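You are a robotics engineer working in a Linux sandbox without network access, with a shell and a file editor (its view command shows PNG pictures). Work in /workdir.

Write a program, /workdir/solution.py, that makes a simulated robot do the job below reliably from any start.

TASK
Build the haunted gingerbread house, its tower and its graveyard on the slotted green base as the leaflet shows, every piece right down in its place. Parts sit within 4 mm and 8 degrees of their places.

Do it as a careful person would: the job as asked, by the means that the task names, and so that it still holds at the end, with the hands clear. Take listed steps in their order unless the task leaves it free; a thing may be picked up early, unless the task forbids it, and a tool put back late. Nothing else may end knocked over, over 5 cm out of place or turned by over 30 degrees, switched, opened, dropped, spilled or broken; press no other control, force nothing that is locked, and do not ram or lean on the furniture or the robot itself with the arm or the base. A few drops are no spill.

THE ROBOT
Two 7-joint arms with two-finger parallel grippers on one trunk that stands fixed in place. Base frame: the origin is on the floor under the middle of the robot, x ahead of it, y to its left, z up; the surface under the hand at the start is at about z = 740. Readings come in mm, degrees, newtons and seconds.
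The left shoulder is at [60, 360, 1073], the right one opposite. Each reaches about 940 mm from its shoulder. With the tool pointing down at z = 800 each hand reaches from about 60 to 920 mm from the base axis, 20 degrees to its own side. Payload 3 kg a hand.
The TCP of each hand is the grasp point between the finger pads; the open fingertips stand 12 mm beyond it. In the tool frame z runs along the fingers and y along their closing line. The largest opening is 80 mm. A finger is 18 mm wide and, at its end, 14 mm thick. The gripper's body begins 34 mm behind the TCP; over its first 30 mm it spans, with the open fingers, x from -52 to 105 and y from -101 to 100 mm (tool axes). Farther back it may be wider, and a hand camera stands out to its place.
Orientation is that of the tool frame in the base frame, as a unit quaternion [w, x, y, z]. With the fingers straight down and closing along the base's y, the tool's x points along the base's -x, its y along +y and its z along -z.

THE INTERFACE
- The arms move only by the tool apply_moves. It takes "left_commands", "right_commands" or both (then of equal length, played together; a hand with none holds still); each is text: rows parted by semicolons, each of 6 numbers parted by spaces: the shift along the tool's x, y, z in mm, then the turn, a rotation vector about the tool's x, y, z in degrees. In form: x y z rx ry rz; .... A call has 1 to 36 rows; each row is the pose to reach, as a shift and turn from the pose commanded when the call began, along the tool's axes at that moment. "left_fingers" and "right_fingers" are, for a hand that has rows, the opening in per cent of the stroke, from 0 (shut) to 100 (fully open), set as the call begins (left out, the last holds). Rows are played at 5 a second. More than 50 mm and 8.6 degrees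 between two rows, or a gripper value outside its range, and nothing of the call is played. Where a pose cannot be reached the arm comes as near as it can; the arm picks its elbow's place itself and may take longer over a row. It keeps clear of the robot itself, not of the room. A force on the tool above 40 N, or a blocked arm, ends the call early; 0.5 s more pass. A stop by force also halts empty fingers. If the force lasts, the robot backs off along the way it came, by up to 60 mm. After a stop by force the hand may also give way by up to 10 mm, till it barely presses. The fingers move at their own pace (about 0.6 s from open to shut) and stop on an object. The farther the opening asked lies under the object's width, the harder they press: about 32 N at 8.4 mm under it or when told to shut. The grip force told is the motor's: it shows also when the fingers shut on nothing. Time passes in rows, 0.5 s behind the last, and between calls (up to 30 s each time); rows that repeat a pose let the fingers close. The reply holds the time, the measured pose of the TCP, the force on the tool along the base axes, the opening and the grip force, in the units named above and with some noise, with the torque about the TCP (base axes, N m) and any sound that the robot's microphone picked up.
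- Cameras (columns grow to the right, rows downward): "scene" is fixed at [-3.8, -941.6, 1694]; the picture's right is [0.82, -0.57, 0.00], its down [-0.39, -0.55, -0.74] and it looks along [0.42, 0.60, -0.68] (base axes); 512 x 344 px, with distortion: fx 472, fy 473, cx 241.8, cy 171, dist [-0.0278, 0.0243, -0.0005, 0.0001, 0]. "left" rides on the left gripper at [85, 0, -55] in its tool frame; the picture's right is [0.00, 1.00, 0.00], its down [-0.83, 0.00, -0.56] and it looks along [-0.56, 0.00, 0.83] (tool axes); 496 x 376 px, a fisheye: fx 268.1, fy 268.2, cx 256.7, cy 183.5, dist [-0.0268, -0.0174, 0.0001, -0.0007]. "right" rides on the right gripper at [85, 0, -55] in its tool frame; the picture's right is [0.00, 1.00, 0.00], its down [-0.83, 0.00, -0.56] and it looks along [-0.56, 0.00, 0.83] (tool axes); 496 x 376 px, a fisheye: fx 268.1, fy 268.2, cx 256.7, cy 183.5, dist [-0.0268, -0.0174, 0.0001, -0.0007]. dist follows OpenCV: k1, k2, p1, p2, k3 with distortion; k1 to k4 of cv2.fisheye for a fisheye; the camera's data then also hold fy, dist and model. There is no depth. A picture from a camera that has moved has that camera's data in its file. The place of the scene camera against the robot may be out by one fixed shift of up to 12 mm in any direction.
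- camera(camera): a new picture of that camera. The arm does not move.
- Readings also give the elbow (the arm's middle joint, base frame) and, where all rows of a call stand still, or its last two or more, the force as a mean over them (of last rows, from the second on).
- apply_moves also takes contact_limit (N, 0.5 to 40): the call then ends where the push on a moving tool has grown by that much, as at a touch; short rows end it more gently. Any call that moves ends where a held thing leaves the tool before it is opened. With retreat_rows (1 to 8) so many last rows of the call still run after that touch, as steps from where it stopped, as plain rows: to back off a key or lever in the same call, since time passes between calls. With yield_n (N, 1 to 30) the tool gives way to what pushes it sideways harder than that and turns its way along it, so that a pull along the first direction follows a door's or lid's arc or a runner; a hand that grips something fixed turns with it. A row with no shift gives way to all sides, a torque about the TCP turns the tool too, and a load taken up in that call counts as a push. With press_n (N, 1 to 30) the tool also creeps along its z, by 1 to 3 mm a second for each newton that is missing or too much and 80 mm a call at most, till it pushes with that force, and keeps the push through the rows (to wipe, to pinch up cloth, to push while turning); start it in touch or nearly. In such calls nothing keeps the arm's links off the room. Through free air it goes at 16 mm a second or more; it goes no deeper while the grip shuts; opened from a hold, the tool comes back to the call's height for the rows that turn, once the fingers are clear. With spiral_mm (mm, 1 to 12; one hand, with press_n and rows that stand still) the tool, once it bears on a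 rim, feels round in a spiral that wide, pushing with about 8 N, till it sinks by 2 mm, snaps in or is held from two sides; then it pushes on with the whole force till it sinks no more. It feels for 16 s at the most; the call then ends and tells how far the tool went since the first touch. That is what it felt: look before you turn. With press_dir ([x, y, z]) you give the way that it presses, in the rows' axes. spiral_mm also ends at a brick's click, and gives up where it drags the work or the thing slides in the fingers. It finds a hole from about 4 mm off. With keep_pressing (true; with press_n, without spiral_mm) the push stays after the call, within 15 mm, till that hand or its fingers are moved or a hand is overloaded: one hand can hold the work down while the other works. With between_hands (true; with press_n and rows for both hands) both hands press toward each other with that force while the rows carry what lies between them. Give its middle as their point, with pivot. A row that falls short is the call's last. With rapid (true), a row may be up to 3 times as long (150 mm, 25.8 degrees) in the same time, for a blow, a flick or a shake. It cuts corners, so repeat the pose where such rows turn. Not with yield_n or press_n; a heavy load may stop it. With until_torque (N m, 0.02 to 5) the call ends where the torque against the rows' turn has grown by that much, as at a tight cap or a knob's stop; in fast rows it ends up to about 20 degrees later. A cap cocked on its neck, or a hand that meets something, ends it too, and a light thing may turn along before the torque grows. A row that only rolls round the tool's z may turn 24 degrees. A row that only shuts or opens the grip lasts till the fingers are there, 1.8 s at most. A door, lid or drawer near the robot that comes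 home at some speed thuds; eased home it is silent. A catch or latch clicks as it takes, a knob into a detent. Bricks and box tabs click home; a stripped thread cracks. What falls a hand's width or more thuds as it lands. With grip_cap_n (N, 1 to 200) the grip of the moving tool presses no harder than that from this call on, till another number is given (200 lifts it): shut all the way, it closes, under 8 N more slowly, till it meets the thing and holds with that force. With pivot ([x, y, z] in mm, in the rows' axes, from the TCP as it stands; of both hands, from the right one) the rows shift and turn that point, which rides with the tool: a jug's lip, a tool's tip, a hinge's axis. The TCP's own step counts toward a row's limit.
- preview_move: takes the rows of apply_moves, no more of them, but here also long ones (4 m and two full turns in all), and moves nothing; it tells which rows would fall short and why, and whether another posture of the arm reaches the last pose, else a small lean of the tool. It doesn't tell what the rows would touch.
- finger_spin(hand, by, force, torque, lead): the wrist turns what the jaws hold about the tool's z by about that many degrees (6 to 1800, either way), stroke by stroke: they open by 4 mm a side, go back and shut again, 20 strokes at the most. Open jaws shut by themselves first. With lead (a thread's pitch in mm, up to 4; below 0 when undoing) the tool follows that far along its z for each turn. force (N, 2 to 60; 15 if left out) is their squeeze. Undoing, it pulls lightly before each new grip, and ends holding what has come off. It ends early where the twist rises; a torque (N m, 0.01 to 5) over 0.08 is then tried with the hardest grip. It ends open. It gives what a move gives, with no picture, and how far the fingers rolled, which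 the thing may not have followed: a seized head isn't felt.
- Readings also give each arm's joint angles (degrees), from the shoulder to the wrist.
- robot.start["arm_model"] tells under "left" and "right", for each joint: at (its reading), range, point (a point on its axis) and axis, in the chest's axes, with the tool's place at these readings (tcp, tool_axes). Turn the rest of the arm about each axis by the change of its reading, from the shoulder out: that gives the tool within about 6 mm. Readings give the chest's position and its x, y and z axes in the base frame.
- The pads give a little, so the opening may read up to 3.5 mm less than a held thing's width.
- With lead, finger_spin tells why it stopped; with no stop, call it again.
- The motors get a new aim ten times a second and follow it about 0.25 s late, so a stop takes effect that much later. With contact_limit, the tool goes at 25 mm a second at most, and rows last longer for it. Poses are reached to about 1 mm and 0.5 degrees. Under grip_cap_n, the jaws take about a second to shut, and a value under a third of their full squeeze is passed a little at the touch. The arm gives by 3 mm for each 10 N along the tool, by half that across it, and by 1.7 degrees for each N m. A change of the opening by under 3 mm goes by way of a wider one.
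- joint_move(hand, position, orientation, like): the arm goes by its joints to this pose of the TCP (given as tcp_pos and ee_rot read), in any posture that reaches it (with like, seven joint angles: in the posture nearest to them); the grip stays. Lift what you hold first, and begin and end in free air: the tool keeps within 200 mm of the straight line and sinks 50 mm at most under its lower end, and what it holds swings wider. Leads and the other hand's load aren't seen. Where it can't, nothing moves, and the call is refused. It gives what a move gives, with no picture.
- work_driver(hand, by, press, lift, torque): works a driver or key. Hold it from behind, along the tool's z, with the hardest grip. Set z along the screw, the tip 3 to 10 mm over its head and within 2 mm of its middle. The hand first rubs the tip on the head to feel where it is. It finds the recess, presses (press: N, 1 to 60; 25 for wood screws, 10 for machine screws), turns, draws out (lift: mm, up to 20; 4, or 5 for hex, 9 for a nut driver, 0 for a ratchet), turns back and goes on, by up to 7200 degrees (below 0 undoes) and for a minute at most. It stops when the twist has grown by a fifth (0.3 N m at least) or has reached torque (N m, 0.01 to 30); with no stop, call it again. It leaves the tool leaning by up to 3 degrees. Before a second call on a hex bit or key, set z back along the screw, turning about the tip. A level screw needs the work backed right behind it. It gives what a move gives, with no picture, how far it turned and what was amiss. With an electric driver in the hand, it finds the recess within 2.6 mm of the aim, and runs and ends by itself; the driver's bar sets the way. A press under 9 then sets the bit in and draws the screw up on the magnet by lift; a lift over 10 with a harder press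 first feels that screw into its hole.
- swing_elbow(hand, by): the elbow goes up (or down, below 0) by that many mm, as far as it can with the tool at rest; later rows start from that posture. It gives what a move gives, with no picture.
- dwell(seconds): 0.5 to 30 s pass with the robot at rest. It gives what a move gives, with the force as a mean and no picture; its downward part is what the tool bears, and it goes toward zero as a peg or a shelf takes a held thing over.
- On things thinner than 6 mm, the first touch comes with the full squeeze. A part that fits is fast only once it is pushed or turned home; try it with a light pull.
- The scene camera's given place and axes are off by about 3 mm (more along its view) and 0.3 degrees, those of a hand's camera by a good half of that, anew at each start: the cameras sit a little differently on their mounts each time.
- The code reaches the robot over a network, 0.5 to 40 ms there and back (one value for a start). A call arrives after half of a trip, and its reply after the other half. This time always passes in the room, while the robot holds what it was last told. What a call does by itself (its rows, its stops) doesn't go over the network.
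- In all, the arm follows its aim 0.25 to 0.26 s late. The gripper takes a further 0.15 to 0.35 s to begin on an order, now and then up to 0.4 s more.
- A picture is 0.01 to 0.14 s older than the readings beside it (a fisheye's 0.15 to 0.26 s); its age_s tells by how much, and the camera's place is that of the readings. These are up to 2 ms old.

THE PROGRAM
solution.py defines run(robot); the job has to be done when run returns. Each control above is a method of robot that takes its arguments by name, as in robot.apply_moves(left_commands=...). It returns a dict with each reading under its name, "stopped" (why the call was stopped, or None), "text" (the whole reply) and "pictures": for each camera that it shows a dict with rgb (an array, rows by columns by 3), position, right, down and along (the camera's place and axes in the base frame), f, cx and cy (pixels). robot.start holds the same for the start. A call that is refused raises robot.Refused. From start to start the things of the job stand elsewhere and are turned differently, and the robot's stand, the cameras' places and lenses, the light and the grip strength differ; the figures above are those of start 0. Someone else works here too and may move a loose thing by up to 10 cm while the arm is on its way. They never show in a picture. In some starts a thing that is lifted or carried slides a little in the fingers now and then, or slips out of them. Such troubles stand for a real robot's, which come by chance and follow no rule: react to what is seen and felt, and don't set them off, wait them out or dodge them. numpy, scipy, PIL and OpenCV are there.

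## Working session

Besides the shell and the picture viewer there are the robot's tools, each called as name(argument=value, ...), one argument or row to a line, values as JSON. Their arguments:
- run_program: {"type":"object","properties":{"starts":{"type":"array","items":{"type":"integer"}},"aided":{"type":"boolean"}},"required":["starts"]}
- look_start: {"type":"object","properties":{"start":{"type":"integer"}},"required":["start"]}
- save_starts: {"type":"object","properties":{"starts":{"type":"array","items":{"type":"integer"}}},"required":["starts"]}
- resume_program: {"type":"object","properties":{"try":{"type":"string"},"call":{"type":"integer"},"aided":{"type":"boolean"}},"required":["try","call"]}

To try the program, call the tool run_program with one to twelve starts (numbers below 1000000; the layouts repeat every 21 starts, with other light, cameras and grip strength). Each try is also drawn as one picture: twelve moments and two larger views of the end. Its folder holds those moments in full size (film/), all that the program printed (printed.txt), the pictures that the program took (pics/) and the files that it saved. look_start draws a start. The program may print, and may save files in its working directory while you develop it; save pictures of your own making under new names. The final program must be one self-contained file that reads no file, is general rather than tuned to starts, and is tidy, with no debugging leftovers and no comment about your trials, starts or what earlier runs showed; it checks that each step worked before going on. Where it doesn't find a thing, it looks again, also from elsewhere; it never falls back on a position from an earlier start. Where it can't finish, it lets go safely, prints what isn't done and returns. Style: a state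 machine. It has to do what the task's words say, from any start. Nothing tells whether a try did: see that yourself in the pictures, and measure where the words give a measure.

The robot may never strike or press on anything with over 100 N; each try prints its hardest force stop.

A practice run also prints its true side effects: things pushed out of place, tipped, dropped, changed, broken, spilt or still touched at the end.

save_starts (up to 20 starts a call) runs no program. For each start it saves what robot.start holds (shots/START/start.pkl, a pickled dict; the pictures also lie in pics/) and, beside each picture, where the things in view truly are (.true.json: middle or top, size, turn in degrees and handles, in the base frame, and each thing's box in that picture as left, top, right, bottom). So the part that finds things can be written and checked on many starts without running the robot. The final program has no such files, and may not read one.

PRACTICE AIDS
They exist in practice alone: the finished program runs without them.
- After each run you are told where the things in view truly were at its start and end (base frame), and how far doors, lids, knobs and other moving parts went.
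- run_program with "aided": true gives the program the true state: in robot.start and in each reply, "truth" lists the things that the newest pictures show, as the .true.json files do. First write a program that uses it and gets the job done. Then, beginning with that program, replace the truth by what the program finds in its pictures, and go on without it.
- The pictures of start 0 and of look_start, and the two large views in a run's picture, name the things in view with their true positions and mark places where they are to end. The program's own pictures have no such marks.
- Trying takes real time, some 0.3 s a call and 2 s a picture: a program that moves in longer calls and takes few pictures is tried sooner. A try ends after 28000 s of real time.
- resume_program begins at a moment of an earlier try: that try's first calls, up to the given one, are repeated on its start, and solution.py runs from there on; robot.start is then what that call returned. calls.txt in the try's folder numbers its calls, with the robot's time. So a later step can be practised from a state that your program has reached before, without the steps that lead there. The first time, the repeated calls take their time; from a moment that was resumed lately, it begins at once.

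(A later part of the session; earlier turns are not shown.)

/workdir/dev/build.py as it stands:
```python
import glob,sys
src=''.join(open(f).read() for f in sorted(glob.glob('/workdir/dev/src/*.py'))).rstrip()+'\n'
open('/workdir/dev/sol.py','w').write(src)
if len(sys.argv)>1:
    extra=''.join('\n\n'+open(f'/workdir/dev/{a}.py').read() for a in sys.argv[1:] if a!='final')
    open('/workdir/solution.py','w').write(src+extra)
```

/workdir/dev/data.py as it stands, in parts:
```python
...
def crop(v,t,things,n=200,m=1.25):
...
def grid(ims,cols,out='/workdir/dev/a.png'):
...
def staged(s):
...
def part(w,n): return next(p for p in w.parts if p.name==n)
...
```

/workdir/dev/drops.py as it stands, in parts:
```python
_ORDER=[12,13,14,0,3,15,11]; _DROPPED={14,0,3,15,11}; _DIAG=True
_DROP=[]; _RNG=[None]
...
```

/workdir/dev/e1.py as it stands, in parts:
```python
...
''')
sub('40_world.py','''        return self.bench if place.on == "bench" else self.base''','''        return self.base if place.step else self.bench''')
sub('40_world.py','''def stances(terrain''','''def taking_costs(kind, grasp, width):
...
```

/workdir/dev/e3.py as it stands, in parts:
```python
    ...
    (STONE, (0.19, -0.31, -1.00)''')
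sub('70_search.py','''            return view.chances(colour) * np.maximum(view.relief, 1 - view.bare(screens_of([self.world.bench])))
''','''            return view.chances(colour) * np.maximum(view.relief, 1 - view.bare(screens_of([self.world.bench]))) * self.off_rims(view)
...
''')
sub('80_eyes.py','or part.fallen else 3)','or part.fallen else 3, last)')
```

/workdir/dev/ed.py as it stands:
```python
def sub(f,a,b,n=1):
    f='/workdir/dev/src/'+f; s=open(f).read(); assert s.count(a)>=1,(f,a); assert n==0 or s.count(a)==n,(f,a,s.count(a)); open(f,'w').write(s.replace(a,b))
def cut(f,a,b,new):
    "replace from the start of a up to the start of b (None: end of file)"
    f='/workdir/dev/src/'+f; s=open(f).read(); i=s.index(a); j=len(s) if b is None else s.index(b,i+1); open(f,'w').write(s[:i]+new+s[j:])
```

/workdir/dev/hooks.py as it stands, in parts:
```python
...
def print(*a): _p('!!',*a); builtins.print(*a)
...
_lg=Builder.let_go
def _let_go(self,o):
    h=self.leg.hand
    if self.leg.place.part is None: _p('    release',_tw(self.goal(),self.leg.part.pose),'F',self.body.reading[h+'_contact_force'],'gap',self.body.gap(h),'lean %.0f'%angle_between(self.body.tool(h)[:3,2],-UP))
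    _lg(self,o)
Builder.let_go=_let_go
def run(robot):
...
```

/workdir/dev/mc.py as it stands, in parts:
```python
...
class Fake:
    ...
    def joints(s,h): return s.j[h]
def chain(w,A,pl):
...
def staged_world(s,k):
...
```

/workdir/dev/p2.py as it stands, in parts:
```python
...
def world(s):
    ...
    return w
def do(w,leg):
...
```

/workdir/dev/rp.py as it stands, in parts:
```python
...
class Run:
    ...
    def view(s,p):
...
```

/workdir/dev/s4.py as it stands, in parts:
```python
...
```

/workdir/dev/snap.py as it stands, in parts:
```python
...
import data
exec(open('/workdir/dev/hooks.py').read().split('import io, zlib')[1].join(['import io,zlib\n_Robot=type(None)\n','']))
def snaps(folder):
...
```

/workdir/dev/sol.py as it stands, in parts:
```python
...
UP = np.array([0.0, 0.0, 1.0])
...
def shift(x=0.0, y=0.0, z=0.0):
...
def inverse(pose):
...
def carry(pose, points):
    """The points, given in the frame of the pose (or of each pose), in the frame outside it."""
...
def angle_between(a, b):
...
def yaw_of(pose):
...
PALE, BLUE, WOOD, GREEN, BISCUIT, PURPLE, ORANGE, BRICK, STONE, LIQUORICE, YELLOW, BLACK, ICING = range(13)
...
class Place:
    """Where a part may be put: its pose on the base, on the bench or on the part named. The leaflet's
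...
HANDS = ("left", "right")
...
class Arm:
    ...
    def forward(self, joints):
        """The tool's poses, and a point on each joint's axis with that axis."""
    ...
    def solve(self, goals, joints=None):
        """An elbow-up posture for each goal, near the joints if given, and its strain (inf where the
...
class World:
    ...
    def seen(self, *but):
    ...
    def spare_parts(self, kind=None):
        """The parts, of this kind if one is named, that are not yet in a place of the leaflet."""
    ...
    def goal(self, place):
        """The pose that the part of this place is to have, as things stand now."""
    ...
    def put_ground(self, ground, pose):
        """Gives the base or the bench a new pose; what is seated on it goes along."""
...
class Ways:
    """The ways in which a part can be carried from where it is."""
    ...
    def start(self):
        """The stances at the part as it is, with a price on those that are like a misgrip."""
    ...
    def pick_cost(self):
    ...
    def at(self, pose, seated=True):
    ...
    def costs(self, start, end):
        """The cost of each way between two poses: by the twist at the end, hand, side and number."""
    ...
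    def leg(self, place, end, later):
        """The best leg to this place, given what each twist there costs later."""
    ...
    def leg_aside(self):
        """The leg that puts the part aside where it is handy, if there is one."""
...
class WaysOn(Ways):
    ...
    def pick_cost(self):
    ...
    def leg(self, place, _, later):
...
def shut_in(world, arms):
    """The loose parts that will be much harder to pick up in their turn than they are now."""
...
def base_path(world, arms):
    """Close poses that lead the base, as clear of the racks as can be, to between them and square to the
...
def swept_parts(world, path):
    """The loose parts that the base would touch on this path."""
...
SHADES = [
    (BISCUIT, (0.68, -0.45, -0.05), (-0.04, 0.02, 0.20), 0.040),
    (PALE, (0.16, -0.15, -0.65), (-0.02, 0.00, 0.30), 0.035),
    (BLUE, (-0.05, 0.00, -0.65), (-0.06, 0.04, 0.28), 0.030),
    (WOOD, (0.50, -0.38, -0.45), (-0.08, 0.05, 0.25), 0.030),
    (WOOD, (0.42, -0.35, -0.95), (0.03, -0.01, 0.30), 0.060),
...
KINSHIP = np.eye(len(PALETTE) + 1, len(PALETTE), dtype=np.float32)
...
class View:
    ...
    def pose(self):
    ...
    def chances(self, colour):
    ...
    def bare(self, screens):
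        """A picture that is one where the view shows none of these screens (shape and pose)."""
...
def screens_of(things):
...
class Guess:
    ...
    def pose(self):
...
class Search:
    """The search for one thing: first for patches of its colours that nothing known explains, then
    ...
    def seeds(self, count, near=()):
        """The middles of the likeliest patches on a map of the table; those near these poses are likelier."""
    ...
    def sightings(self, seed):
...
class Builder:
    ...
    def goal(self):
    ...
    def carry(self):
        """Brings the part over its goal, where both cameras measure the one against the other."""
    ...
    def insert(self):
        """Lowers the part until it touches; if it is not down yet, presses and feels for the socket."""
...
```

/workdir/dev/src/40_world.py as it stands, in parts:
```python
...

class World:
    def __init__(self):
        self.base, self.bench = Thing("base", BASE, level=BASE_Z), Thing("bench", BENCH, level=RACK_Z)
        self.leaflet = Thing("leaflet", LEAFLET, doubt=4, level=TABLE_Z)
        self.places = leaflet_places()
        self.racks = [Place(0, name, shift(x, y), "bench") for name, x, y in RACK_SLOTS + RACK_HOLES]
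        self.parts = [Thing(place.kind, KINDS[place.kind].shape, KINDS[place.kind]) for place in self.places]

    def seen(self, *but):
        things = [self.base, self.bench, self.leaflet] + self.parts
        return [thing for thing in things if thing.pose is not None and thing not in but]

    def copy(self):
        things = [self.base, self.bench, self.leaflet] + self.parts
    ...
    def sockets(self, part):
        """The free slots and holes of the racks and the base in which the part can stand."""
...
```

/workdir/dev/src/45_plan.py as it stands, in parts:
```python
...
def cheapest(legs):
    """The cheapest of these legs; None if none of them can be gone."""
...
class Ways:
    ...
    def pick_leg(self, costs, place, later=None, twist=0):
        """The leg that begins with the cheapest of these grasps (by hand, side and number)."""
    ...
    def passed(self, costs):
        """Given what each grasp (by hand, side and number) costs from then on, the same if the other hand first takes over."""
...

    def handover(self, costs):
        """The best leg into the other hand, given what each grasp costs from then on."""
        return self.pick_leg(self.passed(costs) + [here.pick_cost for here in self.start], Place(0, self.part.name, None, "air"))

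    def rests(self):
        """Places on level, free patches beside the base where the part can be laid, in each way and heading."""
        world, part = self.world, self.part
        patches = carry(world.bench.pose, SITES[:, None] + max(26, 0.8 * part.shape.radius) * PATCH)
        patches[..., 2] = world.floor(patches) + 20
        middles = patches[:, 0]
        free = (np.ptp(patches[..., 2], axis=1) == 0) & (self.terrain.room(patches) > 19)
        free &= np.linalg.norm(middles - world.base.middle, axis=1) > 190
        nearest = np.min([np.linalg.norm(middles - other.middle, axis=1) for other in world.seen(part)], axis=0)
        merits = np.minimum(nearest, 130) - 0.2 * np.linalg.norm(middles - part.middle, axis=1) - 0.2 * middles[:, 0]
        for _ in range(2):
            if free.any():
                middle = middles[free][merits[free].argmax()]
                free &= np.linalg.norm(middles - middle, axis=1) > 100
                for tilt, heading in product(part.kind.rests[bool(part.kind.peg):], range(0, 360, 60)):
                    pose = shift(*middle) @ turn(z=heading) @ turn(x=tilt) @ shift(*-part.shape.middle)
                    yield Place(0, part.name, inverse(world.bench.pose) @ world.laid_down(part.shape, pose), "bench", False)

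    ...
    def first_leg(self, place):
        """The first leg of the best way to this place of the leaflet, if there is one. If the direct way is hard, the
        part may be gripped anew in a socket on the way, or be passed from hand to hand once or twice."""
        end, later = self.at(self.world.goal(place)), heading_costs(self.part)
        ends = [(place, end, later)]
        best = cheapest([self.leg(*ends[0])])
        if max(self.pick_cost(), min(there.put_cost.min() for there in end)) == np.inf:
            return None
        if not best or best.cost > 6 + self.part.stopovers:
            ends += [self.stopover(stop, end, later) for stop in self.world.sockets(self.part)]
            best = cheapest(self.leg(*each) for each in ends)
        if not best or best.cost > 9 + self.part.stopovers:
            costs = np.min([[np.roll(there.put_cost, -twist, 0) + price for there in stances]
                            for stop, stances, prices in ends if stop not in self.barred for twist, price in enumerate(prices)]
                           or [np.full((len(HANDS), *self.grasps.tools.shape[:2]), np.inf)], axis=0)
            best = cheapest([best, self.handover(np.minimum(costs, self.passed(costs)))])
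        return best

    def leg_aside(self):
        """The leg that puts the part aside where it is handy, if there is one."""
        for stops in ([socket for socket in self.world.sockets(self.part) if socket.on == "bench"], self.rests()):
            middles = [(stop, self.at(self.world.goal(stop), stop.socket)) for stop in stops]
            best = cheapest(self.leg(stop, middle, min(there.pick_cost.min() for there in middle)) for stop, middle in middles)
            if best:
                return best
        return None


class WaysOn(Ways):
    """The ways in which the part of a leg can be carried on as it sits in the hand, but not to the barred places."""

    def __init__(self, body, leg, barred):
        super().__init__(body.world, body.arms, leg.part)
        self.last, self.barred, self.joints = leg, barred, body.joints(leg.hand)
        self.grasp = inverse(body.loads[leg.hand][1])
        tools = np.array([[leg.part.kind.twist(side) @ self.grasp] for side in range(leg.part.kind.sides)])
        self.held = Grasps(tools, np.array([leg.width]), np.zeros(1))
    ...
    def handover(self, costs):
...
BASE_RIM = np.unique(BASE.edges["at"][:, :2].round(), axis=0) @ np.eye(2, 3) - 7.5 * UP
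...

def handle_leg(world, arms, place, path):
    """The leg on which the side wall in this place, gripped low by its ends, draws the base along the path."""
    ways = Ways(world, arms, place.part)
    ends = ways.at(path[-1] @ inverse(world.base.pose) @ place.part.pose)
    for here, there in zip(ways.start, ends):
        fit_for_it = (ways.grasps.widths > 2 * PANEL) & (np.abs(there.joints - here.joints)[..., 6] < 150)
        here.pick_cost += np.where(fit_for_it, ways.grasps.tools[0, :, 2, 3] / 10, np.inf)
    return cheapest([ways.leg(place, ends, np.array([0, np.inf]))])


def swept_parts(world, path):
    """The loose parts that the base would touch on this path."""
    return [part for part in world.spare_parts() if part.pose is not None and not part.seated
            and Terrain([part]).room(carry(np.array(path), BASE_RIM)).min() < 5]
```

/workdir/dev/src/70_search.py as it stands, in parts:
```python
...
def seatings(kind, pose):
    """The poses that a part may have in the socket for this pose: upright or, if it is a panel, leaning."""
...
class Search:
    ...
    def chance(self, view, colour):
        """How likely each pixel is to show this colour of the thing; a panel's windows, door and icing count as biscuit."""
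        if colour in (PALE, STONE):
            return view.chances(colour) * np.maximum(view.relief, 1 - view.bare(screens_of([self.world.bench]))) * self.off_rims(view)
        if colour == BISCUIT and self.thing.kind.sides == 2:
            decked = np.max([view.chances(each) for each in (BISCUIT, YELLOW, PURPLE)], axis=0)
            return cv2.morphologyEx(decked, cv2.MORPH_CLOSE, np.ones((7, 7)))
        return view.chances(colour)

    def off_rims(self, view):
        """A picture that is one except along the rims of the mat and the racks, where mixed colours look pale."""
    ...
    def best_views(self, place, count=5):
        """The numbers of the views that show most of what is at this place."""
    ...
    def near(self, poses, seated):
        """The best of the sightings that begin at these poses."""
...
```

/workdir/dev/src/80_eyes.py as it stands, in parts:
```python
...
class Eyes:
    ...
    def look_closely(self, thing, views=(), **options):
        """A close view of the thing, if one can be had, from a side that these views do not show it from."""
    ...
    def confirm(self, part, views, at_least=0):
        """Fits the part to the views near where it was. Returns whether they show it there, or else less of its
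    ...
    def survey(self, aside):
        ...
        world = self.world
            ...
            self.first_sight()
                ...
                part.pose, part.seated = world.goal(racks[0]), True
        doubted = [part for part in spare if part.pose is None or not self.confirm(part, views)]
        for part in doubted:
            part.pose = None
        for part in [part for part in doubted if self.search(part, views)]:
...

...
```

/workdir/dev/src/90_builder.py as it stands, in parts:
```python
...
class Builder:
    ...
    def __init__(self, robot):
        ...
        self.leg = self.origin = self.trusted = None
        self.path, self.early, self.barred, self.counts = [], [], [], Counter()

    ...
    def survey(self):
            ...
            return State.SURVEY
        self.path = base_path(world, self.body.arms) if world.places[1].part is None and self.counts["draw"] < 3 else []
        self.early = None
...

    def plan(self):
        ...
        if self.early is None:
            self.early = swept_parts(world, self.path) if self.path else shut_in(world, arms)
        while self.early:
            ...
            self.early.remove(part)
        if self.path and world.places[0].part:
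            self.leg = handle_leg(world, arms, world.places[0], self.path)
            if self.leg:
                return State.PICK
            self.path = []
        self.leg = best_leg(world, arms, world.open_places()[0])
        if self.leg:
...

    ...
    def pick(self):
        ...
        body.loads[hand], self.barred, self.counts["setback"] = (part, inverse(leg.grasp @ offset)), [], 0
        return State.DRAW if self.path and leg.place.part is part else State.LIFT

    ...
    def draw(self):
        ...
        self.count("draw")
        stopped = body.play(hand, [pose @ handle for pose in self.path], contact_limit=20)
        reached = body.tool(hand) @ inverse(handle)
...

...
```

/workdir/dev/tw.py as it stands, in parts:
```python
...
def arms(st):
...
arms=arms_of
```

```bash
cd /workdir/dev; export OMP_NUM_THREADS=1; cat > gb.py <<'E'
from data import *
import sol
var=sys.argv[1]
if 'k' in var: sol.KINSHIP[PALE,STONE]=0.5
if 'z' in var: sol.KINSHIP[PALE,STONE]=0.0
if 'r' in var: Search.off_rims=lambda s,v:1.0
if 'p' in var: sol.SHADES[:]=[r for r in SHADES if r[0]!=PALE]
if 's' in var: sol.SHADES[:]=[r for r in SHADES if r[0]!=STONE]
if 'n' in var: sol.SHADES[:]=[]
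out=[]
for s in range(43,64):
    V,w=staged(s); p=part(w,'ghost'); q=p.middle; p.pose=None; p.seated=False
    S=Search(V,w,p); F=[f for sd in S.seeds(5) for f in S.sightings(sd)]
    t=[f for f in F if np.linalg.norm(carry(f.pose,p.shape.middle)-q)<20]; o=[f for f in F if not any(f is x for x in t)]
    t=max(t,key=lambda f:f.worth,default=None); o=max(o,key=lambda f:f.worth,default=None)
    out.append((t.worth if t else 0,o.worth if o else 0))
    if 'v' in var: print(s,np.round(out[-1],2),carry(inverse(w.bench.pose),carry(o.pose,p.shape.middle)).round(),carry(inverse(w.bench.pose),q).round(),'e%.2f f%.2f ar%.2f m%.2f'%(o.verdict.edges,o.fill,o.verdict.around,o.marked))
a=np.array(out); print(var,'true mean %.2f min %.2f | false mean %.2f max %.2f | margins'%(a[:,0].mean(),a[:,0].min(),a[:,1].mean(),a[:,1].max()),np.sort(a[:,0]-a[:,1])[:6].round(2))
E
(python gb.py v > /tmp/a.txt; python gb.py k >> /tmp/a.txt; python gb.py r >> /tmp/a.txt; python gb.py n >> /tmp/a.txt) & (python gb.py z > /tmp/b.txt; python gb.py p >> /tmp/b.txt; python gb.py s >> /tmp/b.txt; python gb.py nr >> /tmp/b.txt); wait; cat /tmp/a.txt /tmp/b.txt
```

```text
43 [0.73 0.61] [100. 236. -12.] [ 41. 148.  12.] e0.23 f0.80 ar0.00 m0.37
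44 [0.81 0.58] [ 70. 272.  -0.] [ 303. -156.   11.] e0.21 f0.88 ar0.00 m0.22
45 [0.74 0.62] [ 76. 250.  -0.] [ 418. -137.  -14.] e0.23 f0.86 ar0.00 m0.27
46 [0.72 0.5 ] [167. 264. -12.] [  59. -163.   12.] e0.21 f0.76 ar0.00 m0.19
47 [0.67 0.71] [153. 249.  -0.] [ -91. -139.   12.] e0.26 f0.96 ar0.00 m0.34
48 [0.71 0.67] [111. 233.  -0.] [ 270. -162.   12.] e0.21 f0.96 ar0.00 m0.34
49 [0.79 0.66] [115. 255.  -0.] [ -42. -158.   12.] e0.26 f0.95 ar0.00 m0.23
50 [0.82 0.7 ] [-235.  235.  -12.] [171. 205. -11.] e0.32 f0.87 ar0.00 m0.24
51 [0.73 0.48] [-227.  249.  -12.] [375.  86.  12.] e0.16 f0.77 ar0.00 m0.18
52 [0.74 0.48] [ 265. -192.  -12.] [ 114. -143.   12.] e0.26 f0.71 ar0.00 m0.12
53 [0.   0.47] [  80. -186.  -12.] [  8. 144.  12.] e0.20 f0.66 ar0.00 m0.15
54 [0.95 0.6 ] [-172.  209.  -11.] [ 109. -149.   12.] e0.30 f0.77 ar0.00 m0.21
55 [0.64 0.44] [ 320. -185.  -12.] [138. 129.  12.] e0.25 f0.48 ar0.00 m0.19
56 [0.7  0.57] [ 50. 236.  -0.] [140. 141.  12.] e0.19 f0.95 ar0.00 m0.17
57 [1.02 0.68] [103. 246. -12.] [284.  65.  12.] e0.25 f0.91 ar0.00 m0.39
58 [0.62 0.43] [ 63. 196.   7.] [ 422. -132.  -12.] e0.26 f0.45 ar0.00 m0.09
59 [0.85 0.74] [-92. 251. -11.] [309.  46.  11.] e0.37 f0.87 ar0.00 m0.24
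60 [0.99 0.43] [ 81. 257. -12.] [142. -92.  12.] e0.18 f0.69 ar0.00 m0.10
61 [1.   0.44] [ 228. -183.  -11.] [195. -60.  15.] e0.24 f0.33 ar0.00 m0.28
62 [0.51 0.43] [-204.  -27.   13.] [418.   4.  -0.] e0.18 f0.65 ar0.00 m0.12
63 [0.73 0.65] [203. 218.  -0.] [430.  44. -11.] e0.23 f0.88 ar0.00 m0.32
v true mean 0.74 min 0.00 | false mean 0.57 max 0.74 | margins [-0.47 -0.03  0.04  0.08  0.08  0.11]
k true mean 0.64 min 0.00 | false mean 0.57 max 0.66 | margins [-0.61 -0.57 -0.14 -0.01  0.02  0.06]
r true mean 0.83 min 0.49 | false mean 0.57 max 0.74 | margins [0.02 0.06 0.09 0.12 0.13 0.13]
n true mean 0.72 min 0.00 | false mean 0.56 max 0.74 | margins [-0.57 -0.23  0.04  0.09  0.1   0.12]
z true mean 0.55 min 0.00 | false mean 0.54 max 0.63 | margins [-0.57 -0.53 -0.21 -0.16 -0.06 -0.06]
p true mean 0.73 min 0.00 | false mean 0.57 max 0.74 | margins [-0.57  0.01  0.05  0.09  0.09  0.1 ]
s true mean 0.73 min 0.00 | false mean 0.57 max 0.79 | margins [-0.57  0.06  0.07  0.07  0.07  0.07]
nr true mean 0.83 min 0.60 | false mean 0.55 max 0.74 | margins [0.09 0.12 0.13 0.14 0.15 0.19]
```

```bash
cd /workdir/dev; export OMP_NUM_THREADS=1; python - <<'E'
from ed import *
sub('70_search.py','''            return view.chances(colour) * np.maximum(view.relief, 1 - view.bare(screens_of([self.world.bench]))) * self.off_rims(view)
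''','''            chances = view.chances(colour) * np.maximum(view.relief, 1 - view.bare(screens_of([self.world.bench])))
            return chances * self.off_rims(view) if colour == STONE and self.thing.fallen else chances
''')
E
python build.py; (timeout 550 python s4.py 43 47 53 55  > /tmp/a.txt &  timeout 550 python s4.py 57 58 62 45 > /tmp/b.txt; wait); cat /tmp/a.txt /tmp/b.txt; cat > /tmp/f.py <<'E'
import sys; sys.path.insert(0,'/workdir/dev')
from data import *
ims=[]
for s in (43,47,58):
    V,w=staged(s)
    for p in w.spare_parts('fence'):
        S=Search(V,w,p); f=S.near(seatings(p.kind,p.pose),True); print(s,'w%.2f e%.2f fill%.2f ar%.2f n%.0f'%(f.worth,f.verdict.edges,f.fill,f.verdict.around,f.verdict.seen))
        for n in S.best_views(p.middle,3): ims.append(crop(V[n],p,w.seen(),200))
grid(ims,6)
E
python /tmp/f.py
```

```text
43 21s low fenc 0.43 roof 100 | spir 97 | wide 89 **4mm 178deg | slim 86 | chim 75 | pump 80 | ghos 88/61
47 23s low fenc 0.36 roof 108/44 | spir 87/65 **3mm 0deg | wide 89 | slim 90 | chim 62 | pump 82 | ghos 73/71
53 23s low fenc 0.68 roof 97 **4mm 4deg | spir 85 | wide 94 | slim 94 | chim 72/41 | pump 109 | ghos 86/51
55 24s low side 0.64 roof 94 **3mm 1deg | spir 105/77 | wide 107 | slim 73 **9mm 178deg | chim 69 | pump 57 | ghos 75
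57 21s low side 0.80 roof 112 **4mm 1deg | spir 102 | wide 101 | slim 82 **6mm 175deg | chim 86 | pump 105 | ghos 102/68
58 22s low fenc 0.39 roof 97 **6mm 2deg | spir 74 **9mm 26deg | wide 83 | slim 64 **10mm 179deg | chim 45 **5mm 5deg | pump 83 | ghos 62/43 **6mm 4deg
62 22s low grav 0.59 roof 79 **6mm 1deg | spir 80/51 **7mm 26deg | wide 94 | slim 61 **4mm 0deg | chim 72 | pump 84 | ghos 49/43 **6mm 0deg
45 22s low grav 0.68 roof 85/41 **3mm 3deg | spir 99 | wide 108 | slim 81 **6mm 3deg | chim 91 | pump 99 | ghos 75/64
43 w0.43 e0.36 fill0.05 ar0.00 n718
43 w0.86 e0.66 fill0.47 ar0.00 n663
47 w0.50 e0.46 fill-0.01 ar0.00 n712
47 w0.36 e0.26 fill0.12 ar0.00 n798
58 w0.39 e0.36 fill-0.04 ar0.00 n607
58 w0.67 e0.48 fill0.40 ar0.00 n703
```

View /workdir/dev/a.png

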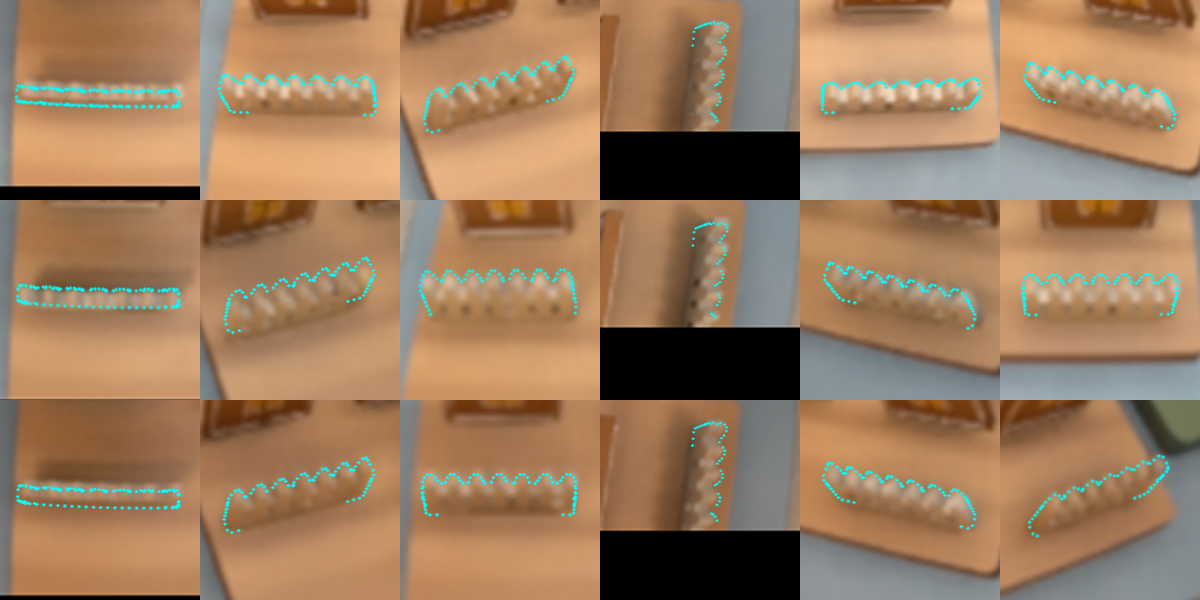

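```bash
cd /workdir/dev; export OMP_NUM_THREADS=1; python - <<'E'
from ed import *
sub('80_eyes.py','''        doubted = [part for part in spare if part.pose is None or not self.confirm(part, views)]
''','''        doubted = [part for part in spare if part.pose is None or not self.confirm(part, views)]
        doubted = [part for part in doubted if not (part.seated and self.confirm(part, self.look_closely(part)))]
''')
s=open('hooks.py').read()
s=s.replace('''def _let_go(self,o):
    h=self.leg.hand
    if self.leg.place.part is None:''','''def _let_go(self,o,*a):
    h=self.leg.hand
    if self.leg.place.part is None and self.leg.place.pose is not None:''').replace("    _lg(self,o)\n","    _lg(self,o,*a)\n")
open('hooks.py','w').write(s)
s=open('drops.py').read().replace('_DIAG=True','_DIAG=False'); open('drops.py','w').write(s)
E
grep -n "part.pose = None\|part.pose, part" src/*.py; cat p2m.py; cat p2.py; cat dg.sh ml.py gm.py | head -60
```

```text
src/45_plan.py:220:        part.pose = None
src/80_eyes.py:159:        part.pose, part.seated, part.doubt = found.pose, found.lie is Lie.SEATED, int(found.lie is not Lie.SEATED)
src/80_eyes.py:161:            part.pose, part.faced = found.pose @ found.spin, found.faced
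src/80_eyes.py:174:        part.pose, part.seated, part.faced = None, False, 0.0
src/80_eyes.py:221:                part.pose, part.seated = world.goal(racks[0]), True
src/80_eyes.py:225:            part.pose = None
src/80_eyes.py:263:            part.pose, part.faced = part.pose @ spin, faced
src/90_builder.py:98:        part.pose, part.fallen = None, True
src/90_builder.py:338:        part.pose, part.doubt, part.fallen = self.world.laid_down(part.shape, part.pose), 15, True
from p2 import *
for s in map(int,sys.argv[1:]):
    w=world(s); A=arms(start(s)); t0=time.time(); out=[]
    path=base_path(w,A)
    if path:
        g=path[-1]; sw=swept_parts(w,path)
        out.append(f"BASE {carry(inverse(w.bench.pose),g[:3,3]).round()[:2]} yaw {yaw_of(g):.0f} {time.time()-t0:.0f}s")
        for p in sw:
            l=Ways(w,A,p).leg_aside(); out.append('early '+(do(w,l) if l else 'NONE'))
        w.put_ground(w.base,g)
    for _ in range(6):
        for p in shut_in(w,A):
            l=Ways(w,A,p).leg_aside(); out.append('shut '+(do(w,l)+('' if l.place.socket else 'lie') if l else 'NONE'))
            if l: break
        else: break
    for pl in w.places:
        for n in range(5):
            l=best_leg(w,A,pl)
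            if l is None: out.append('**NONE '+pl.kind); p=w.spare_parts(pl.kind)[0]; p.pose=w.goal(pl); p.seated=True; pl.part=p; break
            r=do(w,l)
            if l.place is pl and heading_costs(l.part)[l.twist]<10:
                pl.part=l.part
                if l.cost>3 or n: out.append(r+('(head)' if heading_costs(l.part)[l.twist] else ''))
                break
            l.part.stopovers+=1
            out.append(r+'>'+(l.place.on if l.place.socket else 'lie%.0f'%angle_between(l.place.pose[:3,2],UP)))
    print(s,f'{time.time()-t0:.0f}s',' '.join(out),flush=True)
from data import *
def world(s):
    w=World(); M,P=pickle.load(open(f'/workdir/dev/worlds/w{s+42 if s else 63}.pkl','rb'))
    for t,(p,se) in zip([w.base,w.bench,w.leaflet]+w.parts,P): t.pose,t.seated=p,se; t.doubt=t.doubt or (0 if se or not t.kind else 1); t.faced=True
    for p in w.parts:
        if not p.seated: p.pose=w.laid_down(p.shape,p.pose)
    return w
def do(w,leg):
    p=leg.part; p.pose=w.goal(leg.place)@p.kind.twist(leg.twist); p.seated=leg.place.socket; p.doubt=0
    return f"{p.name[:4]}:{leg.hand[0]}{leg.cost:.0f}"
if __name__=='__main__':
  for s in map(int,sys.argv[1:]):
    w=world(s); A=arms(start(s)); t0=time.time(); out=[]
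    g=better_base_pose(w,A); out.append('%.0fs'%(time.time()-t0))
    if g is not None:
        path=base_path(w,g); sw=swept_parts(w,path)
        T=Terrain([w.bench,w.leaflet])
        out.append(f"BASE {carry(inverse(w.bench.pose),g[:3,3]).round()} n{len(path)} room {T.room(carry(np.array(path),BASE_RIM)).min()} swept {[p.name for p in sw]} {time.time()-t0:.0f}s")
        for p in sw:
            l=leg_aside(w,A,p); out.append('early '+(do(w,l) if l else 'NONE'))
        w.put_ground(w.base,g)
    for p in shut_in(w,A):
        l=leg_aside(w,A,p); out.append('shut '+(do(w,l) if l else 'NONE'))
    out.append('%.0fs'%(time.time()-t0))
    for pl in w.places:
        for n in range(4):
            l=best_leg(w,A,pl)
            if l is None: out.append('**NONE '+pl.kind); p=w.spare_parts(pl.kind)[0]; p.pose=w.goal(pl); pl.part=p; break
            r=do(w,l)
            if l.place is pl and heading_costs(l.part)[l.twist]<10:
                pl.part=l.part
                if l.cost>3 or n: out.append(r+('(head)' if heading_costs(l.part)[l.twist] else ''))
                break
            out.append(r+'>'+(l.place.on if l.place.socket else 'lie%.0f'%angle_between(l.place.pose[:3,2],UP)))
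    print(s,f'{time.time()-t0:.0f}s',' '.join(out),flush=True)
#!/bin/bash
# dg.sh folder from_time to_time : condensed log
awk -v a=$2 -v b=$3 '{buf=buf $0 "\n"} /^\[[0-9]+s/{t=substr($1,2)+0; if(t>=a&&t<=b) printf "%s",buf; buf=""}' /workdir/runs/$1/dbg.txt | grep -v "follow_ground .* True\|stop: stopped in row . (.* hand): the force on the tool changed\|\] lift\|find_ground .* True" | sed 's/-0\.0,/0,/g; s/ 0\.0,/ 0,/g; s/, /,/g; s/^ *//; s/ cpu[0-9.]*//; s/stopped in row/row/' | cut -c1-${4:-135}
import re,sys,glob,numpy as np
for f in sorted(glob.glob(f'/workdir/runs/{sys.argv[1]}*/dbg.txt')):
    ml=None; n=0; ok=0; sp=0; out=[]
    for l in open(f):
        m=re.match(r'\s+measure_load (.*) p(\d+) (\w+) (\[.*?\]) e(\S+) n(\d+)',l)
        if m: ml=(m[1],m[2],np.array(eval(m[4])),m[5]); spi=''
        if 'spiral' in l: spi='spiral'
        m=re.match(r'\s+release (\[.*?\])',l)
        if m and ml:
            r=np.array(eval(m[1])); n+=1; sp+=bool(spi)
            if np.abs(ml[2][:3]).max()>2.5 or np.abs(ml[2][3:]).max()>4 or spi: out.append(f"{ml[0][:6]} p{ml[1]} {ml[2].round().astype(int).tolist()} e{ml[3]} {spi} rel {r[:3].round().astype(int).tolist()}".replace(', ',','))
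            ml=None
    print(f.split('/')[-2],n,'inserts',sp,'spirals'); print('   '+'\n   '.join(out))
import re,sys,glob,numpy as np
for f in sorted(glob.glob(f'/workdir/runs/{sys.argv[1]}*/dbg.txt')):
    print(f.split('/')[-2])
    for l in open(f):
        m=re.match(r'\s+(follow_ground|find_ground) (base|bench) p(\d+) (\w+) (\[.*?\])(.*)',l)
        if m and (np.abs(eval(m[5])).max()>1.2 or m[4]=='False'): print('  ',m[1][:4],m[2],m[3],m[4],[eval(m[5])[i] for i in (0,1,5)],m[6])
```

```bash
cd /workdir/dev; export OMP_NUM_THREADS=1; python - <<'E'
from ed import *
sub('80_eyes.py','''        doubted = [part for part in spare if part.pose is None or not self.confirm(part, views)]
        doubted = [part for part in doubted if not (part.seated and self.confirm(part, self.look_closely(part)))]
''','''        doubted = [part for part in spare if part.pose is None
                   or not (self.confirm(part, views) or (part.seated and self.confirm(part, self.look_closely(part))))]
''')
E
python build.py hooks; cat mc.py
```

```text
from p2 import *
class Fake:
    def __init__(s,w,A): s.world,s.arms,s.loads,s.j=w,A,{h:None for h in HANDS},{h:A[h].home for h in HANDS}
    def joints(s,h): return s.j[h]
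def chain(w,A,pl):
    out=[]; b=Fake(w,A)
    for n in range(4):
        l=best_leg(w,A,pl)
        if l is None:
            p=w.spare_parts(pl.kind)[0]; return out+['**NONE pick %.1f'%Ways(w,A,p).pick_cost()]
        out.append(f"{l.hand[0]}{l.cost:.0f}")
        for m in range(4):
            if l.place.on!='air': break
            b.loads[l.hand]=l.part,inverse(l.grasp); b.j[l.hand]=l.joints
            l=WaysOn(b,l,[]).first_leg(pl)
            if l is None: return out+['**NOMEET']
            if l.next:
                l.part.pose=w.goal(l.place); l.part.stopovers+=1
                a=angle_between(l.grasp[:3,2],l.next.grasp[:3,2])
                out.append(f"air{carry(inverse(w.bench.pose),l.part.middle).round().astype(int).tolist()}a{a:.0f}".replace(' ','')); l=l.next
            else: out.append(f"{l.hand[0]}{l.cost:.0f}")
        do(w,l)
        if l.place is pl and heading_costs(l.part)[l.twist]<10: pl.part=l.part; return out
        out[-1]+='>'+l.place.on; l.part.stopovers+=1
    return out+['**LOOP']
def staged_world(s,k):
    w=world(s); A=arms(start(s))
    if s in(3,16,19): w.put_ground(w.base,w.bench.pose@shift(0,min(-15,700-w.bench.pose[0,3]),BASE_Z-RACK_Z))
    for pl in w.places[:k]:
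        p=w.spare_parts(pl.kind)[0]; p.pose=w.goal(pl); p.seated=True; p.doubt=0; pl.part=p
    return w,A
if __name__=='__main__':
  for seed in range(int(sys.argv[1]),int(sys.argv[2])):
    rng=np.random.default_rng(seed); s=int(rng.integers(21)); k=seed%17 if len(sys.argv)<4 else int(rng.choice(eval(sys.argv[3])))
    w,A=staged_world(s,k); pl=w.places[k]; p=w.spare_parts(pl.kind)[0]; t0=time.time()
    for q in w.spare_parts(pl.kind)[1:]: q.pose=None
    T=Terrain(w.seen(p)); a,b=p.middle,w.goal(pl)[:3,3]
    rests=p.kind.rests[1:] if p.kind.peg else p.kind.rests
    for _ in range(3000):
        tilt=rng.choice(rests); m=a+rng.uniform()*(b-a)+rng.normal(0,40,3)
        pose=w.laid_down(p.shape,shift(*m)@turn(z=rng.uniform(0,360))@turn(x=tilt)@shift(*-p.shape.middle))
        pts=carry(pose,p.shape.skin); f=w.floor(pts)
        if np.ptp(f)==0 and (pts[:,2]-T.heights(pts)).min()>-0.5: break
    p.pose,p.seated,p.doubt,p.faced=pose,False,1,(rng.uniform()<.5)*1.0
    print(seed,'L',s,p.name,tilt,carry(inverse(w.bench.pose),p.middle).round().astype(int),*chain(w,A,pl),f'{time.time()-t0:.0f}s',flush=True)
```

```bash
cd /workdir/dev; export OMP_NUM_THREADS=1; cat > p2m.py <<'E'
from mc import *
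for s in map(int,sys.argv[1:]):
    w=world(s); A=arms(start(s)); t0=time.time(); out=[]
    path=base_path(w,A)
    if path:
        g=path[-1]; sw=swept_parts(w,path)
        out.append(f"BASE {carry(inverse(w.bench.pose),g[:3,3]).round()[:2]} yaw {yaw_of(g):.0f} {time.time()-t0:.0f}s")
        for p in sw:
            l=Ways(w,A,p).leg_aside(); out.append('early '+(do(w,l) if l else 'NONE'))
        w.put_ground(w.base,g)
    for _ in range(6):
        for p in shut_in(w,A):
            l=Ways(w,A,p).leg_aside(); out.append('shut '+(do(w,l)+('' if l.place.socket else 'lie') if l else 'NONE'))
            if l: break
        else: break
    for pl in w.places:
        c=chain(w,A,pl)
        if pl.part is None: p=w.spare_parts(pl.kind)[0]; p.pose=w.goal(pl); p.seated=True; pl.part=p
        if len(c)>1 or not c[0][1:].isdigit() or int(c[0][1:])>4: out.append(pl.kind[:4]+':'+','.join(c))
    print(s,f'{time.time()-t0:.0f}s',' '.join(out),flush=True)
E
(timeout 560 python p2m.py 3 0 1 2 4 5 6 7 8 9 10 > /tmp/a.txt &  timeout 560 python p2m.py 16 19 11 12 13 14 15 17 18 20 > /tmp/b.txt; wait); cat /tmp/a.txt /tmp/b.txt
```

```text
3 87s BASE [ -0. -81.] yaw -90 17s early chim:r0 early pump:r0 wind:l16 ghos:r10,air[-260,-100,90]a97,l1 tree:l4>bench,l0 grav:r8>bench,r5
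0 59s ghos:r7,air[260,-100,90]a103,l1 grav:r5
1 39s grav:r7
2 39s grav:r5
4 64s shut spir:r1lie shut pump:r1 grav:r5
5 70s grav:r7
6 65s grav:r7
7 73s grav:r7
16 118s BASE [  0. -33.] yaw -90 16s early slim:r0 early pump:r0 slim:**NONE pick inf chim:r5 ghos:r7,air[-260,-100,90]a123,l1 grav:r7
19 38s BASE [  0. -30.] yaw -90 13s grav:r5
11 51s ghos:l4>bench,r1 grav:r7
12 64s spir:r6,air[260,-100,140]a133,l1 pump:r9>bench,r4 grav:l8>bench,l5
13 136s slim:r7,air[260,-100,90]a105,l0 spir:r5 pump:r7>bench,r3 ghos:r6>bench,l3 grav:l9>bench,l5
14 70s spir:r5 ghos:r4>bench,l1 grav:r5
15 67s slim:r8,air[0,-100,90]a115,l2 grav:r5
```

```bash
cd /workdir/dev; export OMP_NUM_THREADS=1; cat > /tmp/f.py <<'E'
import sys; sys.path.insert(0,'/workdir/dev')
from mc import *
s=int(sys.argv[1])
w=world(s); A=arms(start(s)); B=lambda p: carry(inverse(w.bench.pose),p).round()
print('bench',w.bench.pose[:3,3].round(),'base',B(w.base.middle),yaw_of(w.base.pose),'leaflet',B(w.leaflet.pose[:3,3]))
for p in w.parts:
    if not p.seated: print(p.name,B(p.middle),round(angle_between(p.pose[:3,2],UP)))
path=base_path(w,A)
for p in swept_parts(w,path):
    l=Ways(w,A,p).leg_aside(); do(w,l); print('early',p.name,l.cost,l.place.socket,B(p.middle),round(angle_between(p.pose[:3,2],UP)))
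w.put_ground(w.base,path[-1])
for pl in w.places[:7]:
    p=w.spare_parts(pl.kind)[0]; W=Ways(w,A,p); e=W.at(w.goal(pl))
    print(pl.kind,'pick',[h.pick_cost.min().round(1) for h in W.start],'put',[h.put_cost.min().round(1) for h in e],'both',W.costs(W.start,e).min((0,2,3)).round(1))
    p.pose=w.goal(pl); p.seated=True; pl.part=p
E
python /tmp/f.py 3 > /tmp/a.txt & python /tmp/f.py 16 > /tmp/b.txt; wait; cat /tmp/a.txt /tmp/b.txt
```

```text
bench [781. -91. 764.] base [-45.  19.  -4.] 2.913466226927472 leaflet [-87. 255. -24.]
roof [423.  37.  23.] 3
wide drum [143. 159.  18.] 0
slim drum [427. -64.  -8.] 91
spire [154.  73.  16.] 0
chimney [117. -11.   5.] 0
pumpkin [  88. -181.   -6.] 0
ghost [ 418. -137.  -12.] 98
early chimney 7.06706369565817e-05 True [335. -60.   8.] 0
early pumpkin 0.3000000483475807 True [265. -60.   9.] 0
side wall pick [np.float64(0.7), np.float64(inf)] put [np.float64(0.1), np.float64(0.0)] both [1.6 inf]
side wall pick [np.float64(0.1), np.float64(0.3)] put [np.float64(0.0), np.float64(0.0)] both [0.2 0.7]
window gable pick [np.float64(7.1), np.float64(inf)] put [np.float64(0.3), np.float64(0.0)] both [15.6  inf]
door gable pick [np.float64(0.0), np.float64(4.7)] put [np.float64(0.0), np.float64(0.0)] both [ 0.  15.5]
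roof pick [np.float64(inf), np.float64(0.1)] put [np.float64(0.0), np.float64(0.0)] both [inf 0.1]
wide drum pick [np.float64(inf), np.float64(1.5)] put [np.float64(inf), np.float64(0.1)] both [inf 2.3]
slim drum pick [np.float64(inf), np.float64(0.7)] put [np.float64(5.3), np.float64(0.0)] both [inf  4.]
bench [731.  59. 764.] base [-52.  55.  -4.] 1.026724502187876 leaflet [ 49. 228. -24.]
roof [306. 138.  20.] 5
wide drum [188.  86.  18.] 0
slim drum [126.  39.   3.] 90
spire [ 235. -157.   16.] 26
chimney [443. -62. -15.] 85
pumpkin [107. -58.   6.] 0
ghost [ 422. -132.  -12.] 98
early slim drum 0.4897988925482395 False [  75. -120.    4.] 90
early pumpkin 0.3000000525172901 True [195.  -0.   9.] 0
side wall pick [np.float64(0.6), np.float64(inf)] put [np.float64(0.0), np.float64(0.0)] both [1.9 inf]
side wall pick [np.float64(0.1), np.float64(1.9)] put [np.float64(0.0), np.float64(0.1)] both [0.2 3.3]
window gable pick [np.float64(0.0), np.float64(inf)] put [np.float64(0.0), np.float64(0.4)] both [ 0. inf]
door gable pick [np.float64(0.0), np.float64(inf)] put [np.float64(0.0), np.float64(0.0)] both [ 0. inf]
roof pick [np.float64(inf), np.float64(0.2)] put [np.float64(0.0), np.float64(0.0)] both [inf 0.4]
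wide drum pick [np.float64(2.6), np.float64(0.1)] put [np.float64(0.3), np.float64(0.1)] both [4.  0.2]
slim drum pick [np.float64(inf), np.float64(inf)] put [np.float64(0.0), np.float64(0.0)] both [inf inf]
```

```bash
cd /workdir/dev; export OMP_NUM_THREADS=1; cat > /tmp/f.py <<'E'
import sys; sys.path.insert(0,'/workdir/dev')
from mc import *
w,A=staged_world(3,2); pl=w.places[2]; p=w.spare_parts(pl.kind)[0]; W=Ways(w,A,p); e=W.at(w.goal(pl)); G=W.grasps
print(p.middle, A['left'].shoulder, A['left'].high, A['left'].low)
c=W.costs(W.start,e)[:,0].min(0)
for i in np.argsort(c,axis=None)[:6]:
    s,n=np.unravel_index(i,c.shape); T=W.start[0].tools[s,n]; print(c[s,n].round(1),G.costs[n],G.widths[n].round(),T[:3,3].round(),T[:3,2].round(2),W.start[0].joints[s,n].round())
T=(p.pose@G.tools).reshape(-1,4,4); ok=(np.tile(G.widths,2)<10)&(T[:,2,2]<-0.1); T=T[ok]
j,st=A['left'].solve(T); F=A['left'].forward(j)[0]; miss=np.linalg.norm(F[:,:3,3]-T[:,:3,3],axis=1)
for i in np.argsort(miss-0.1*j[:,3])[:8]: print(miss[i].round(1),st[i],T[i,:3,3].round(),T[i,:3,2].round(2),j[i].round())
E
python /tmp/f.py
```

```text
[882.39864875 123.05298786 811.9972835 ] [  59.856  360.024 1073.   ] [164.  99. 164. 174. 164. 179. 119.] [-164.  -99. -164.    6. -164.  -33. -209.]
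inf 0.0 7.0 [882. 127. 849.] [-0.01 -0.98 -0.17] [  -2.   95.   31.   30.   50.   79. -107.]
inf 0.0 7.0 [882. 127. 850.] [-0.01 -0.94 -0.34] [  -1.   92.   29.   30.   42.   76. -103.]
inf 0.0 7.0 [882. 127. 850.] [-0.01 -0.87 -0.5 ] [  -0.   88.   27.   30.   35.   74. -100.]
inf 0.0 7.0 [882. 126. 851.] [-0.01 -0.77 -0.64] [  3.  88.  24.  30.  27.  73. -94.]
inf 0.0 7.0 [882. 126. 852.] [-0.01 -0.64 -0.77] [  4.  84.  20.  30.  21.  72. -91.]
inf 0.0 7.0 [882. 125. 852.] [-0.   -0.5  -0.87] [  7.  83.  16.  30.  15.  72. -86.]
94.1 inf [883. 138. 844.] [-0.01 -0.64 -0.77] [ 3. 85. 20. 30. 21. 72. 88.]
94.1 inf [883. 138. 844.] [-0.01 -0.64 -0.77] [  3.  85.  20.  30.  21.  72. -92.]
94.2 inf [883. 149. 833.] [-0.01 -0.64 -0.77] [ 2. 85. 20. 30. 21. 72. 87.]
94.2 inf [883. 149. 833.] [-0.01 -0.64 -0.77] [  2.  85.  20.  30.  21.  72. -93.]
94.3 inf [882. 126. 859.] [-0.01 -0.64 -0.77] [ 4. 83. 20. 30. 21. 72. 90.]
94.3 inf [882. 126. 859.] [-0.01 -0.64 -0.77] [  4.  83.  20.  30.  21.  72. -90.]
95.4 inf [883. 159. 820.] [-0.   -0.5  -0.87] [ 4. 85. 16. 30. 15. 71. 91.]
95.4 inf [883. 159. 820.] [-0.   -0.5  -0.87] [  4.  85.  16.  30.  15.  71. -89.]
```

```bash
cd /workdir/dev; export OMP_NUM_THREADS=1; cat > /tmp/f.py <<'E'
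import sys; sys.path.insert(0,'/workdir/dev')
from mc import *
w,A=staged_world(3,2); pl=w.places[2]; p=w.spare_parts(pl.kind)[0]
for y in (-81,-60,-100,-15):
    w.put_ground(w.base,w.bench.pose@shift(0,y,3.5))
    W=Ways(w,A,p); e=W.at(w.goal(pl)); G=W.grasps; c=W.start[0].pick_cost
    for i in np.argsort(c,axis=None)[:12]:
        s,n=np.unravel_index(i,c.shape); T=W.start[0].tools[s,n]
        if c[s,n]<np.inf: print(y,c[s,n].round(1),e[0].put_cost[:,n].round(1),G.widths[n].round(),T[:3,3].round(),T[:3,2].round(2),W.start[0].joints[s,n].round())
E
python /tmp/f.py; grep -n "wedge\|15.2" src_020/*.py | head
```

```text
-81 7.1 [inf 8.5] 74.0 [880. 107. 845.] [ 0.5   0.33 -0.8 ] [  27.   71.  -11.   47.  -28.   45. -145.]
-60 7.1 [inf inf] 74.0 [880. 107. 845.] [ 0.5   0.33 -0.8 ] [  27.   71.  -11.   47.  -28.   45. -145.]
-100 7.1 [inf 8.2] 74.0 [880. 107. 845.] [ 0.5   0.33 -0.8 ] [  27.   71.  -11.   47.  -28.   45. -145.]
-15 7.1 [inf inf] 74.0 [880. 107. 845.] [ 0.5   0.33 -0.8 ] [  27.   71.  -11.   47.  -28.   45. -145.]
src_020/20_kit.py:66:    holds += [((side * 15.2, 0, 77.5), ALONG, side * 22.5, 5) for side in (-1, 1)]
```

```bash
cd /workdir/dev; export OMP_NUM_THREADS=1; python - <<'E'
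from ed import *
f='45_plan.py'
sub(f,'''    def handover(self, costs):
        """The best leg into the other hand, given what each grasp costs from then on."""
        return self.pick_leg(self.passed(costs) + [here.pick_cost for here in self.start], Place(0, self.part.name, None, "air"))

    def rests(self):
        """Places on level, free patches beside the base where the part can be laid, in each way and heading."""
''','''    def handover(self, costs):
        """The best leg into the other hand, given what each grasp costs from then on."""
        return self.pick_leg(self.passed(costs) + [here.pick_cost for here in self.start], Place(0, self.part.name, None, "air"))

    def by_other_hand(self, ends):
        """The first leg of the best way to one of these ends (a place, the stances there and what each twist there
        costs later) on which the part is passed from hand to hand once or twice."""
        costs = np.full((len(HANDS), *self.grasps.tools.shape[:2]), np.inf)
        for place, stances, later in ends:
            for twist, price in enumerate(later if place not in self.barred else ()):
                costs = np.minimum(costs, [np.roll(there.put_cost, -twist, 0) + price for there in stances])
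        return self.handover(np.minimum(costs, self.passed(costs)))

    def rests(self):
        """Places on level, free patches beside the base and its path where the part can be laid, in each way and heading."""
''')
sub(f,'''        free &= np.linalg.norm(middles - world.base.middle, axis=1) > 190
''','''        free &= cdist(middles, [pose[:3, 3] for pose in [world.base.pose, *world.path]]).min(1) > 190
''')
sub(f,'''            costs = np.min([[np.roll(there.put_cost, -twist, 0) + price for there in stances]
                            for stop, stances, prices in ends if stop not in self.barred for twist, price in enumerate(prices)]
                           or [np.full((len(HANDS), *self.grasps.tools.shape[:2]), np.inf)], axis=0)
            best = cheapest([best, self.handover(np.minimum(costs, self.passed(costs)))])
''','''            best = cheapest([best, self.by_other_hand(ends)])
''')
cut(f,'''    def leg_aside(self):''','''class WaysOn(Ways):''','''    def shelves(self, places):
        """These places as ends, each with the cost of picking the part up there again."""
        middles = [(place, self.at(self.world.goal(place), place.socket)) for place in places]
        return [(place, middle, np.full(self.part.kind.sides, min(there.pick_cost.min() for there in middle)))
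                for place, middle in middles]

    def leg_aside(self):
        """The first leg that puts the part aside where it is handy, in a rack if that can be; None if there is none."""
        ends = self.shelves(socket for socket in self.world.sockets(self.part) if socket.on == "bench")
        return (cheapest(self.leg(*end) for end in ends) or cheapest([self.by_other_hand(ends)])
                or cheapest(self.leg(*end) for end in self.shelves(self.rests())))


''')
sub(f,'''def handle_leg(world, arms, place, path):
    """The leg on which the side wall in this place, gripped low by its ends, draws the base along the path."""
    ways = Ways(world, arms, place.part)
    ends = ways.at(path[-1] @''','''def handle_leg(world, arms, place):
    """The leg on which the side wall in this place, gripped low by its ends, draws the base along its path."""
    ways = Ways(world, arms, place.part)
    ends = ways.at(world.path[-1] @''')
sub(f,'''def swept_parts(world, path):
    """The loose parts that the base would touch on this path."""''','''def swept_parts(world):
    """The loose parts that the base would touch on its path."""''')
sub(f,'carry(np.array(path), BASE_RIM)).min() < 5]','carry(np.array(world.path), BASE_RIM)).min() < 5]')
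sub('40_world.py','''class World:
    def __init__(self):
''','''class World:
    """The things and places of the job, and the path along which the base has yet to be drawn."""

    def __init__(self):
        self.path = []
''')
f='90_builder.py'
sub(f,"self.path, self.early, self.barred, self.counts = [], [], [], Counter()","self.early, self.barred, self.counts = [], [], Counter()")
sub(f,"self.path = base_path(","world.path = base_path(")
sub(f,"swept_parts(world, self.path) if self.path else","swept_parts(world) if world.path else")
sub(f,'''        if self.path and world.places[0].part:
            self.leg = handle_leg(world, arms, world.places[0], self.path)''','''        if world.path and world.places[0].part:
            self.leg = handle_leg(world, arms, world.places[0])''')
sub(f,"            self.path = []\n","            world.path = []\n")
sub(f,"State.DRAW if self.path and","State.DRAW if self.world.path and")
sub(f,"for pose in self.path]","for pose in world.path]")
s=open('p2m.py').read()
s=s.replace("path=base_path(w,A)","path=w.path=base_path(w,A)").replace("swept_parts(w,path)","swept_parts(w)").replace("w.put_ground(w.base,g)","w.put_ground(w.base,g); w.path=[]")
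s=s.replace("l=Ways(w,A,p).leg_aside(); out.append('early '+(do(w,l) if l else 'NONE'))","out.append('early '+aside(w,A,p))").replace("l=Ways(w,A,p).leg_aside(); out.append('shut '+(do(w,l)+('' if l.place.socket else 'lie') if l else 'NONE'))\n            if l: break","l=aside(w,A,p); out.append('shut '+l)\n            if l!='NONE': break")
s=s.replace("for s in map","""def aside(w,A,p):
    l=Ways(w,A,p).leg_aside(); b=Fake(w,A); o=''
    while l and l.place.on=='air':
        b.loads[l.hand]=l.part,inverse(l.grasp); b.j[l.hand]=l.joints; l=WaysOn(b,l,[]).leg_aside()
        if l and l.next: p.pose=w.goal(l.place); p.stopovers+=1; l=l.next; o+='air,'
    return o+do(w,l)+('' if l.place.socket else 'lie') if l else 'NONE'
for s in map""")
open('p2m.py','w').write(s)
E
grep -n "self.path" src/*.py; python build.py hooks; (timeout 560 python p2m.py 4 8 9 10 > /tmp/a.txt &  timeout 560 python p2m.py 16 17 18 20 > /tmp/b.txt; wait); cat /tmp/a.txt /tmp/b.txt
```

```text
src/40_world.py:40:        self.path = []
4 95s shut air,air,spir:r5 shut pump:r1 grav:r5
8 106s ghos:r12,air[190,-100,90]a116,l6>bench,l1 grav:r5
9 67s shut wide:l2 grav:r5
10 57s grav:r7
16 162s BASE [  0. -33.] yaw -90 22s early air,air,slim:r1 early pump:r0 chim:r5 ghos:r7,air[-260,-100,90]a123,l1 grav:r7
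17 62s grav:r7
18 50s spir:r5 chim:r8>bench,r0 grav:r5
20 59s pump:r10,air[260,-100,90]a120,l3 grav:r5
```

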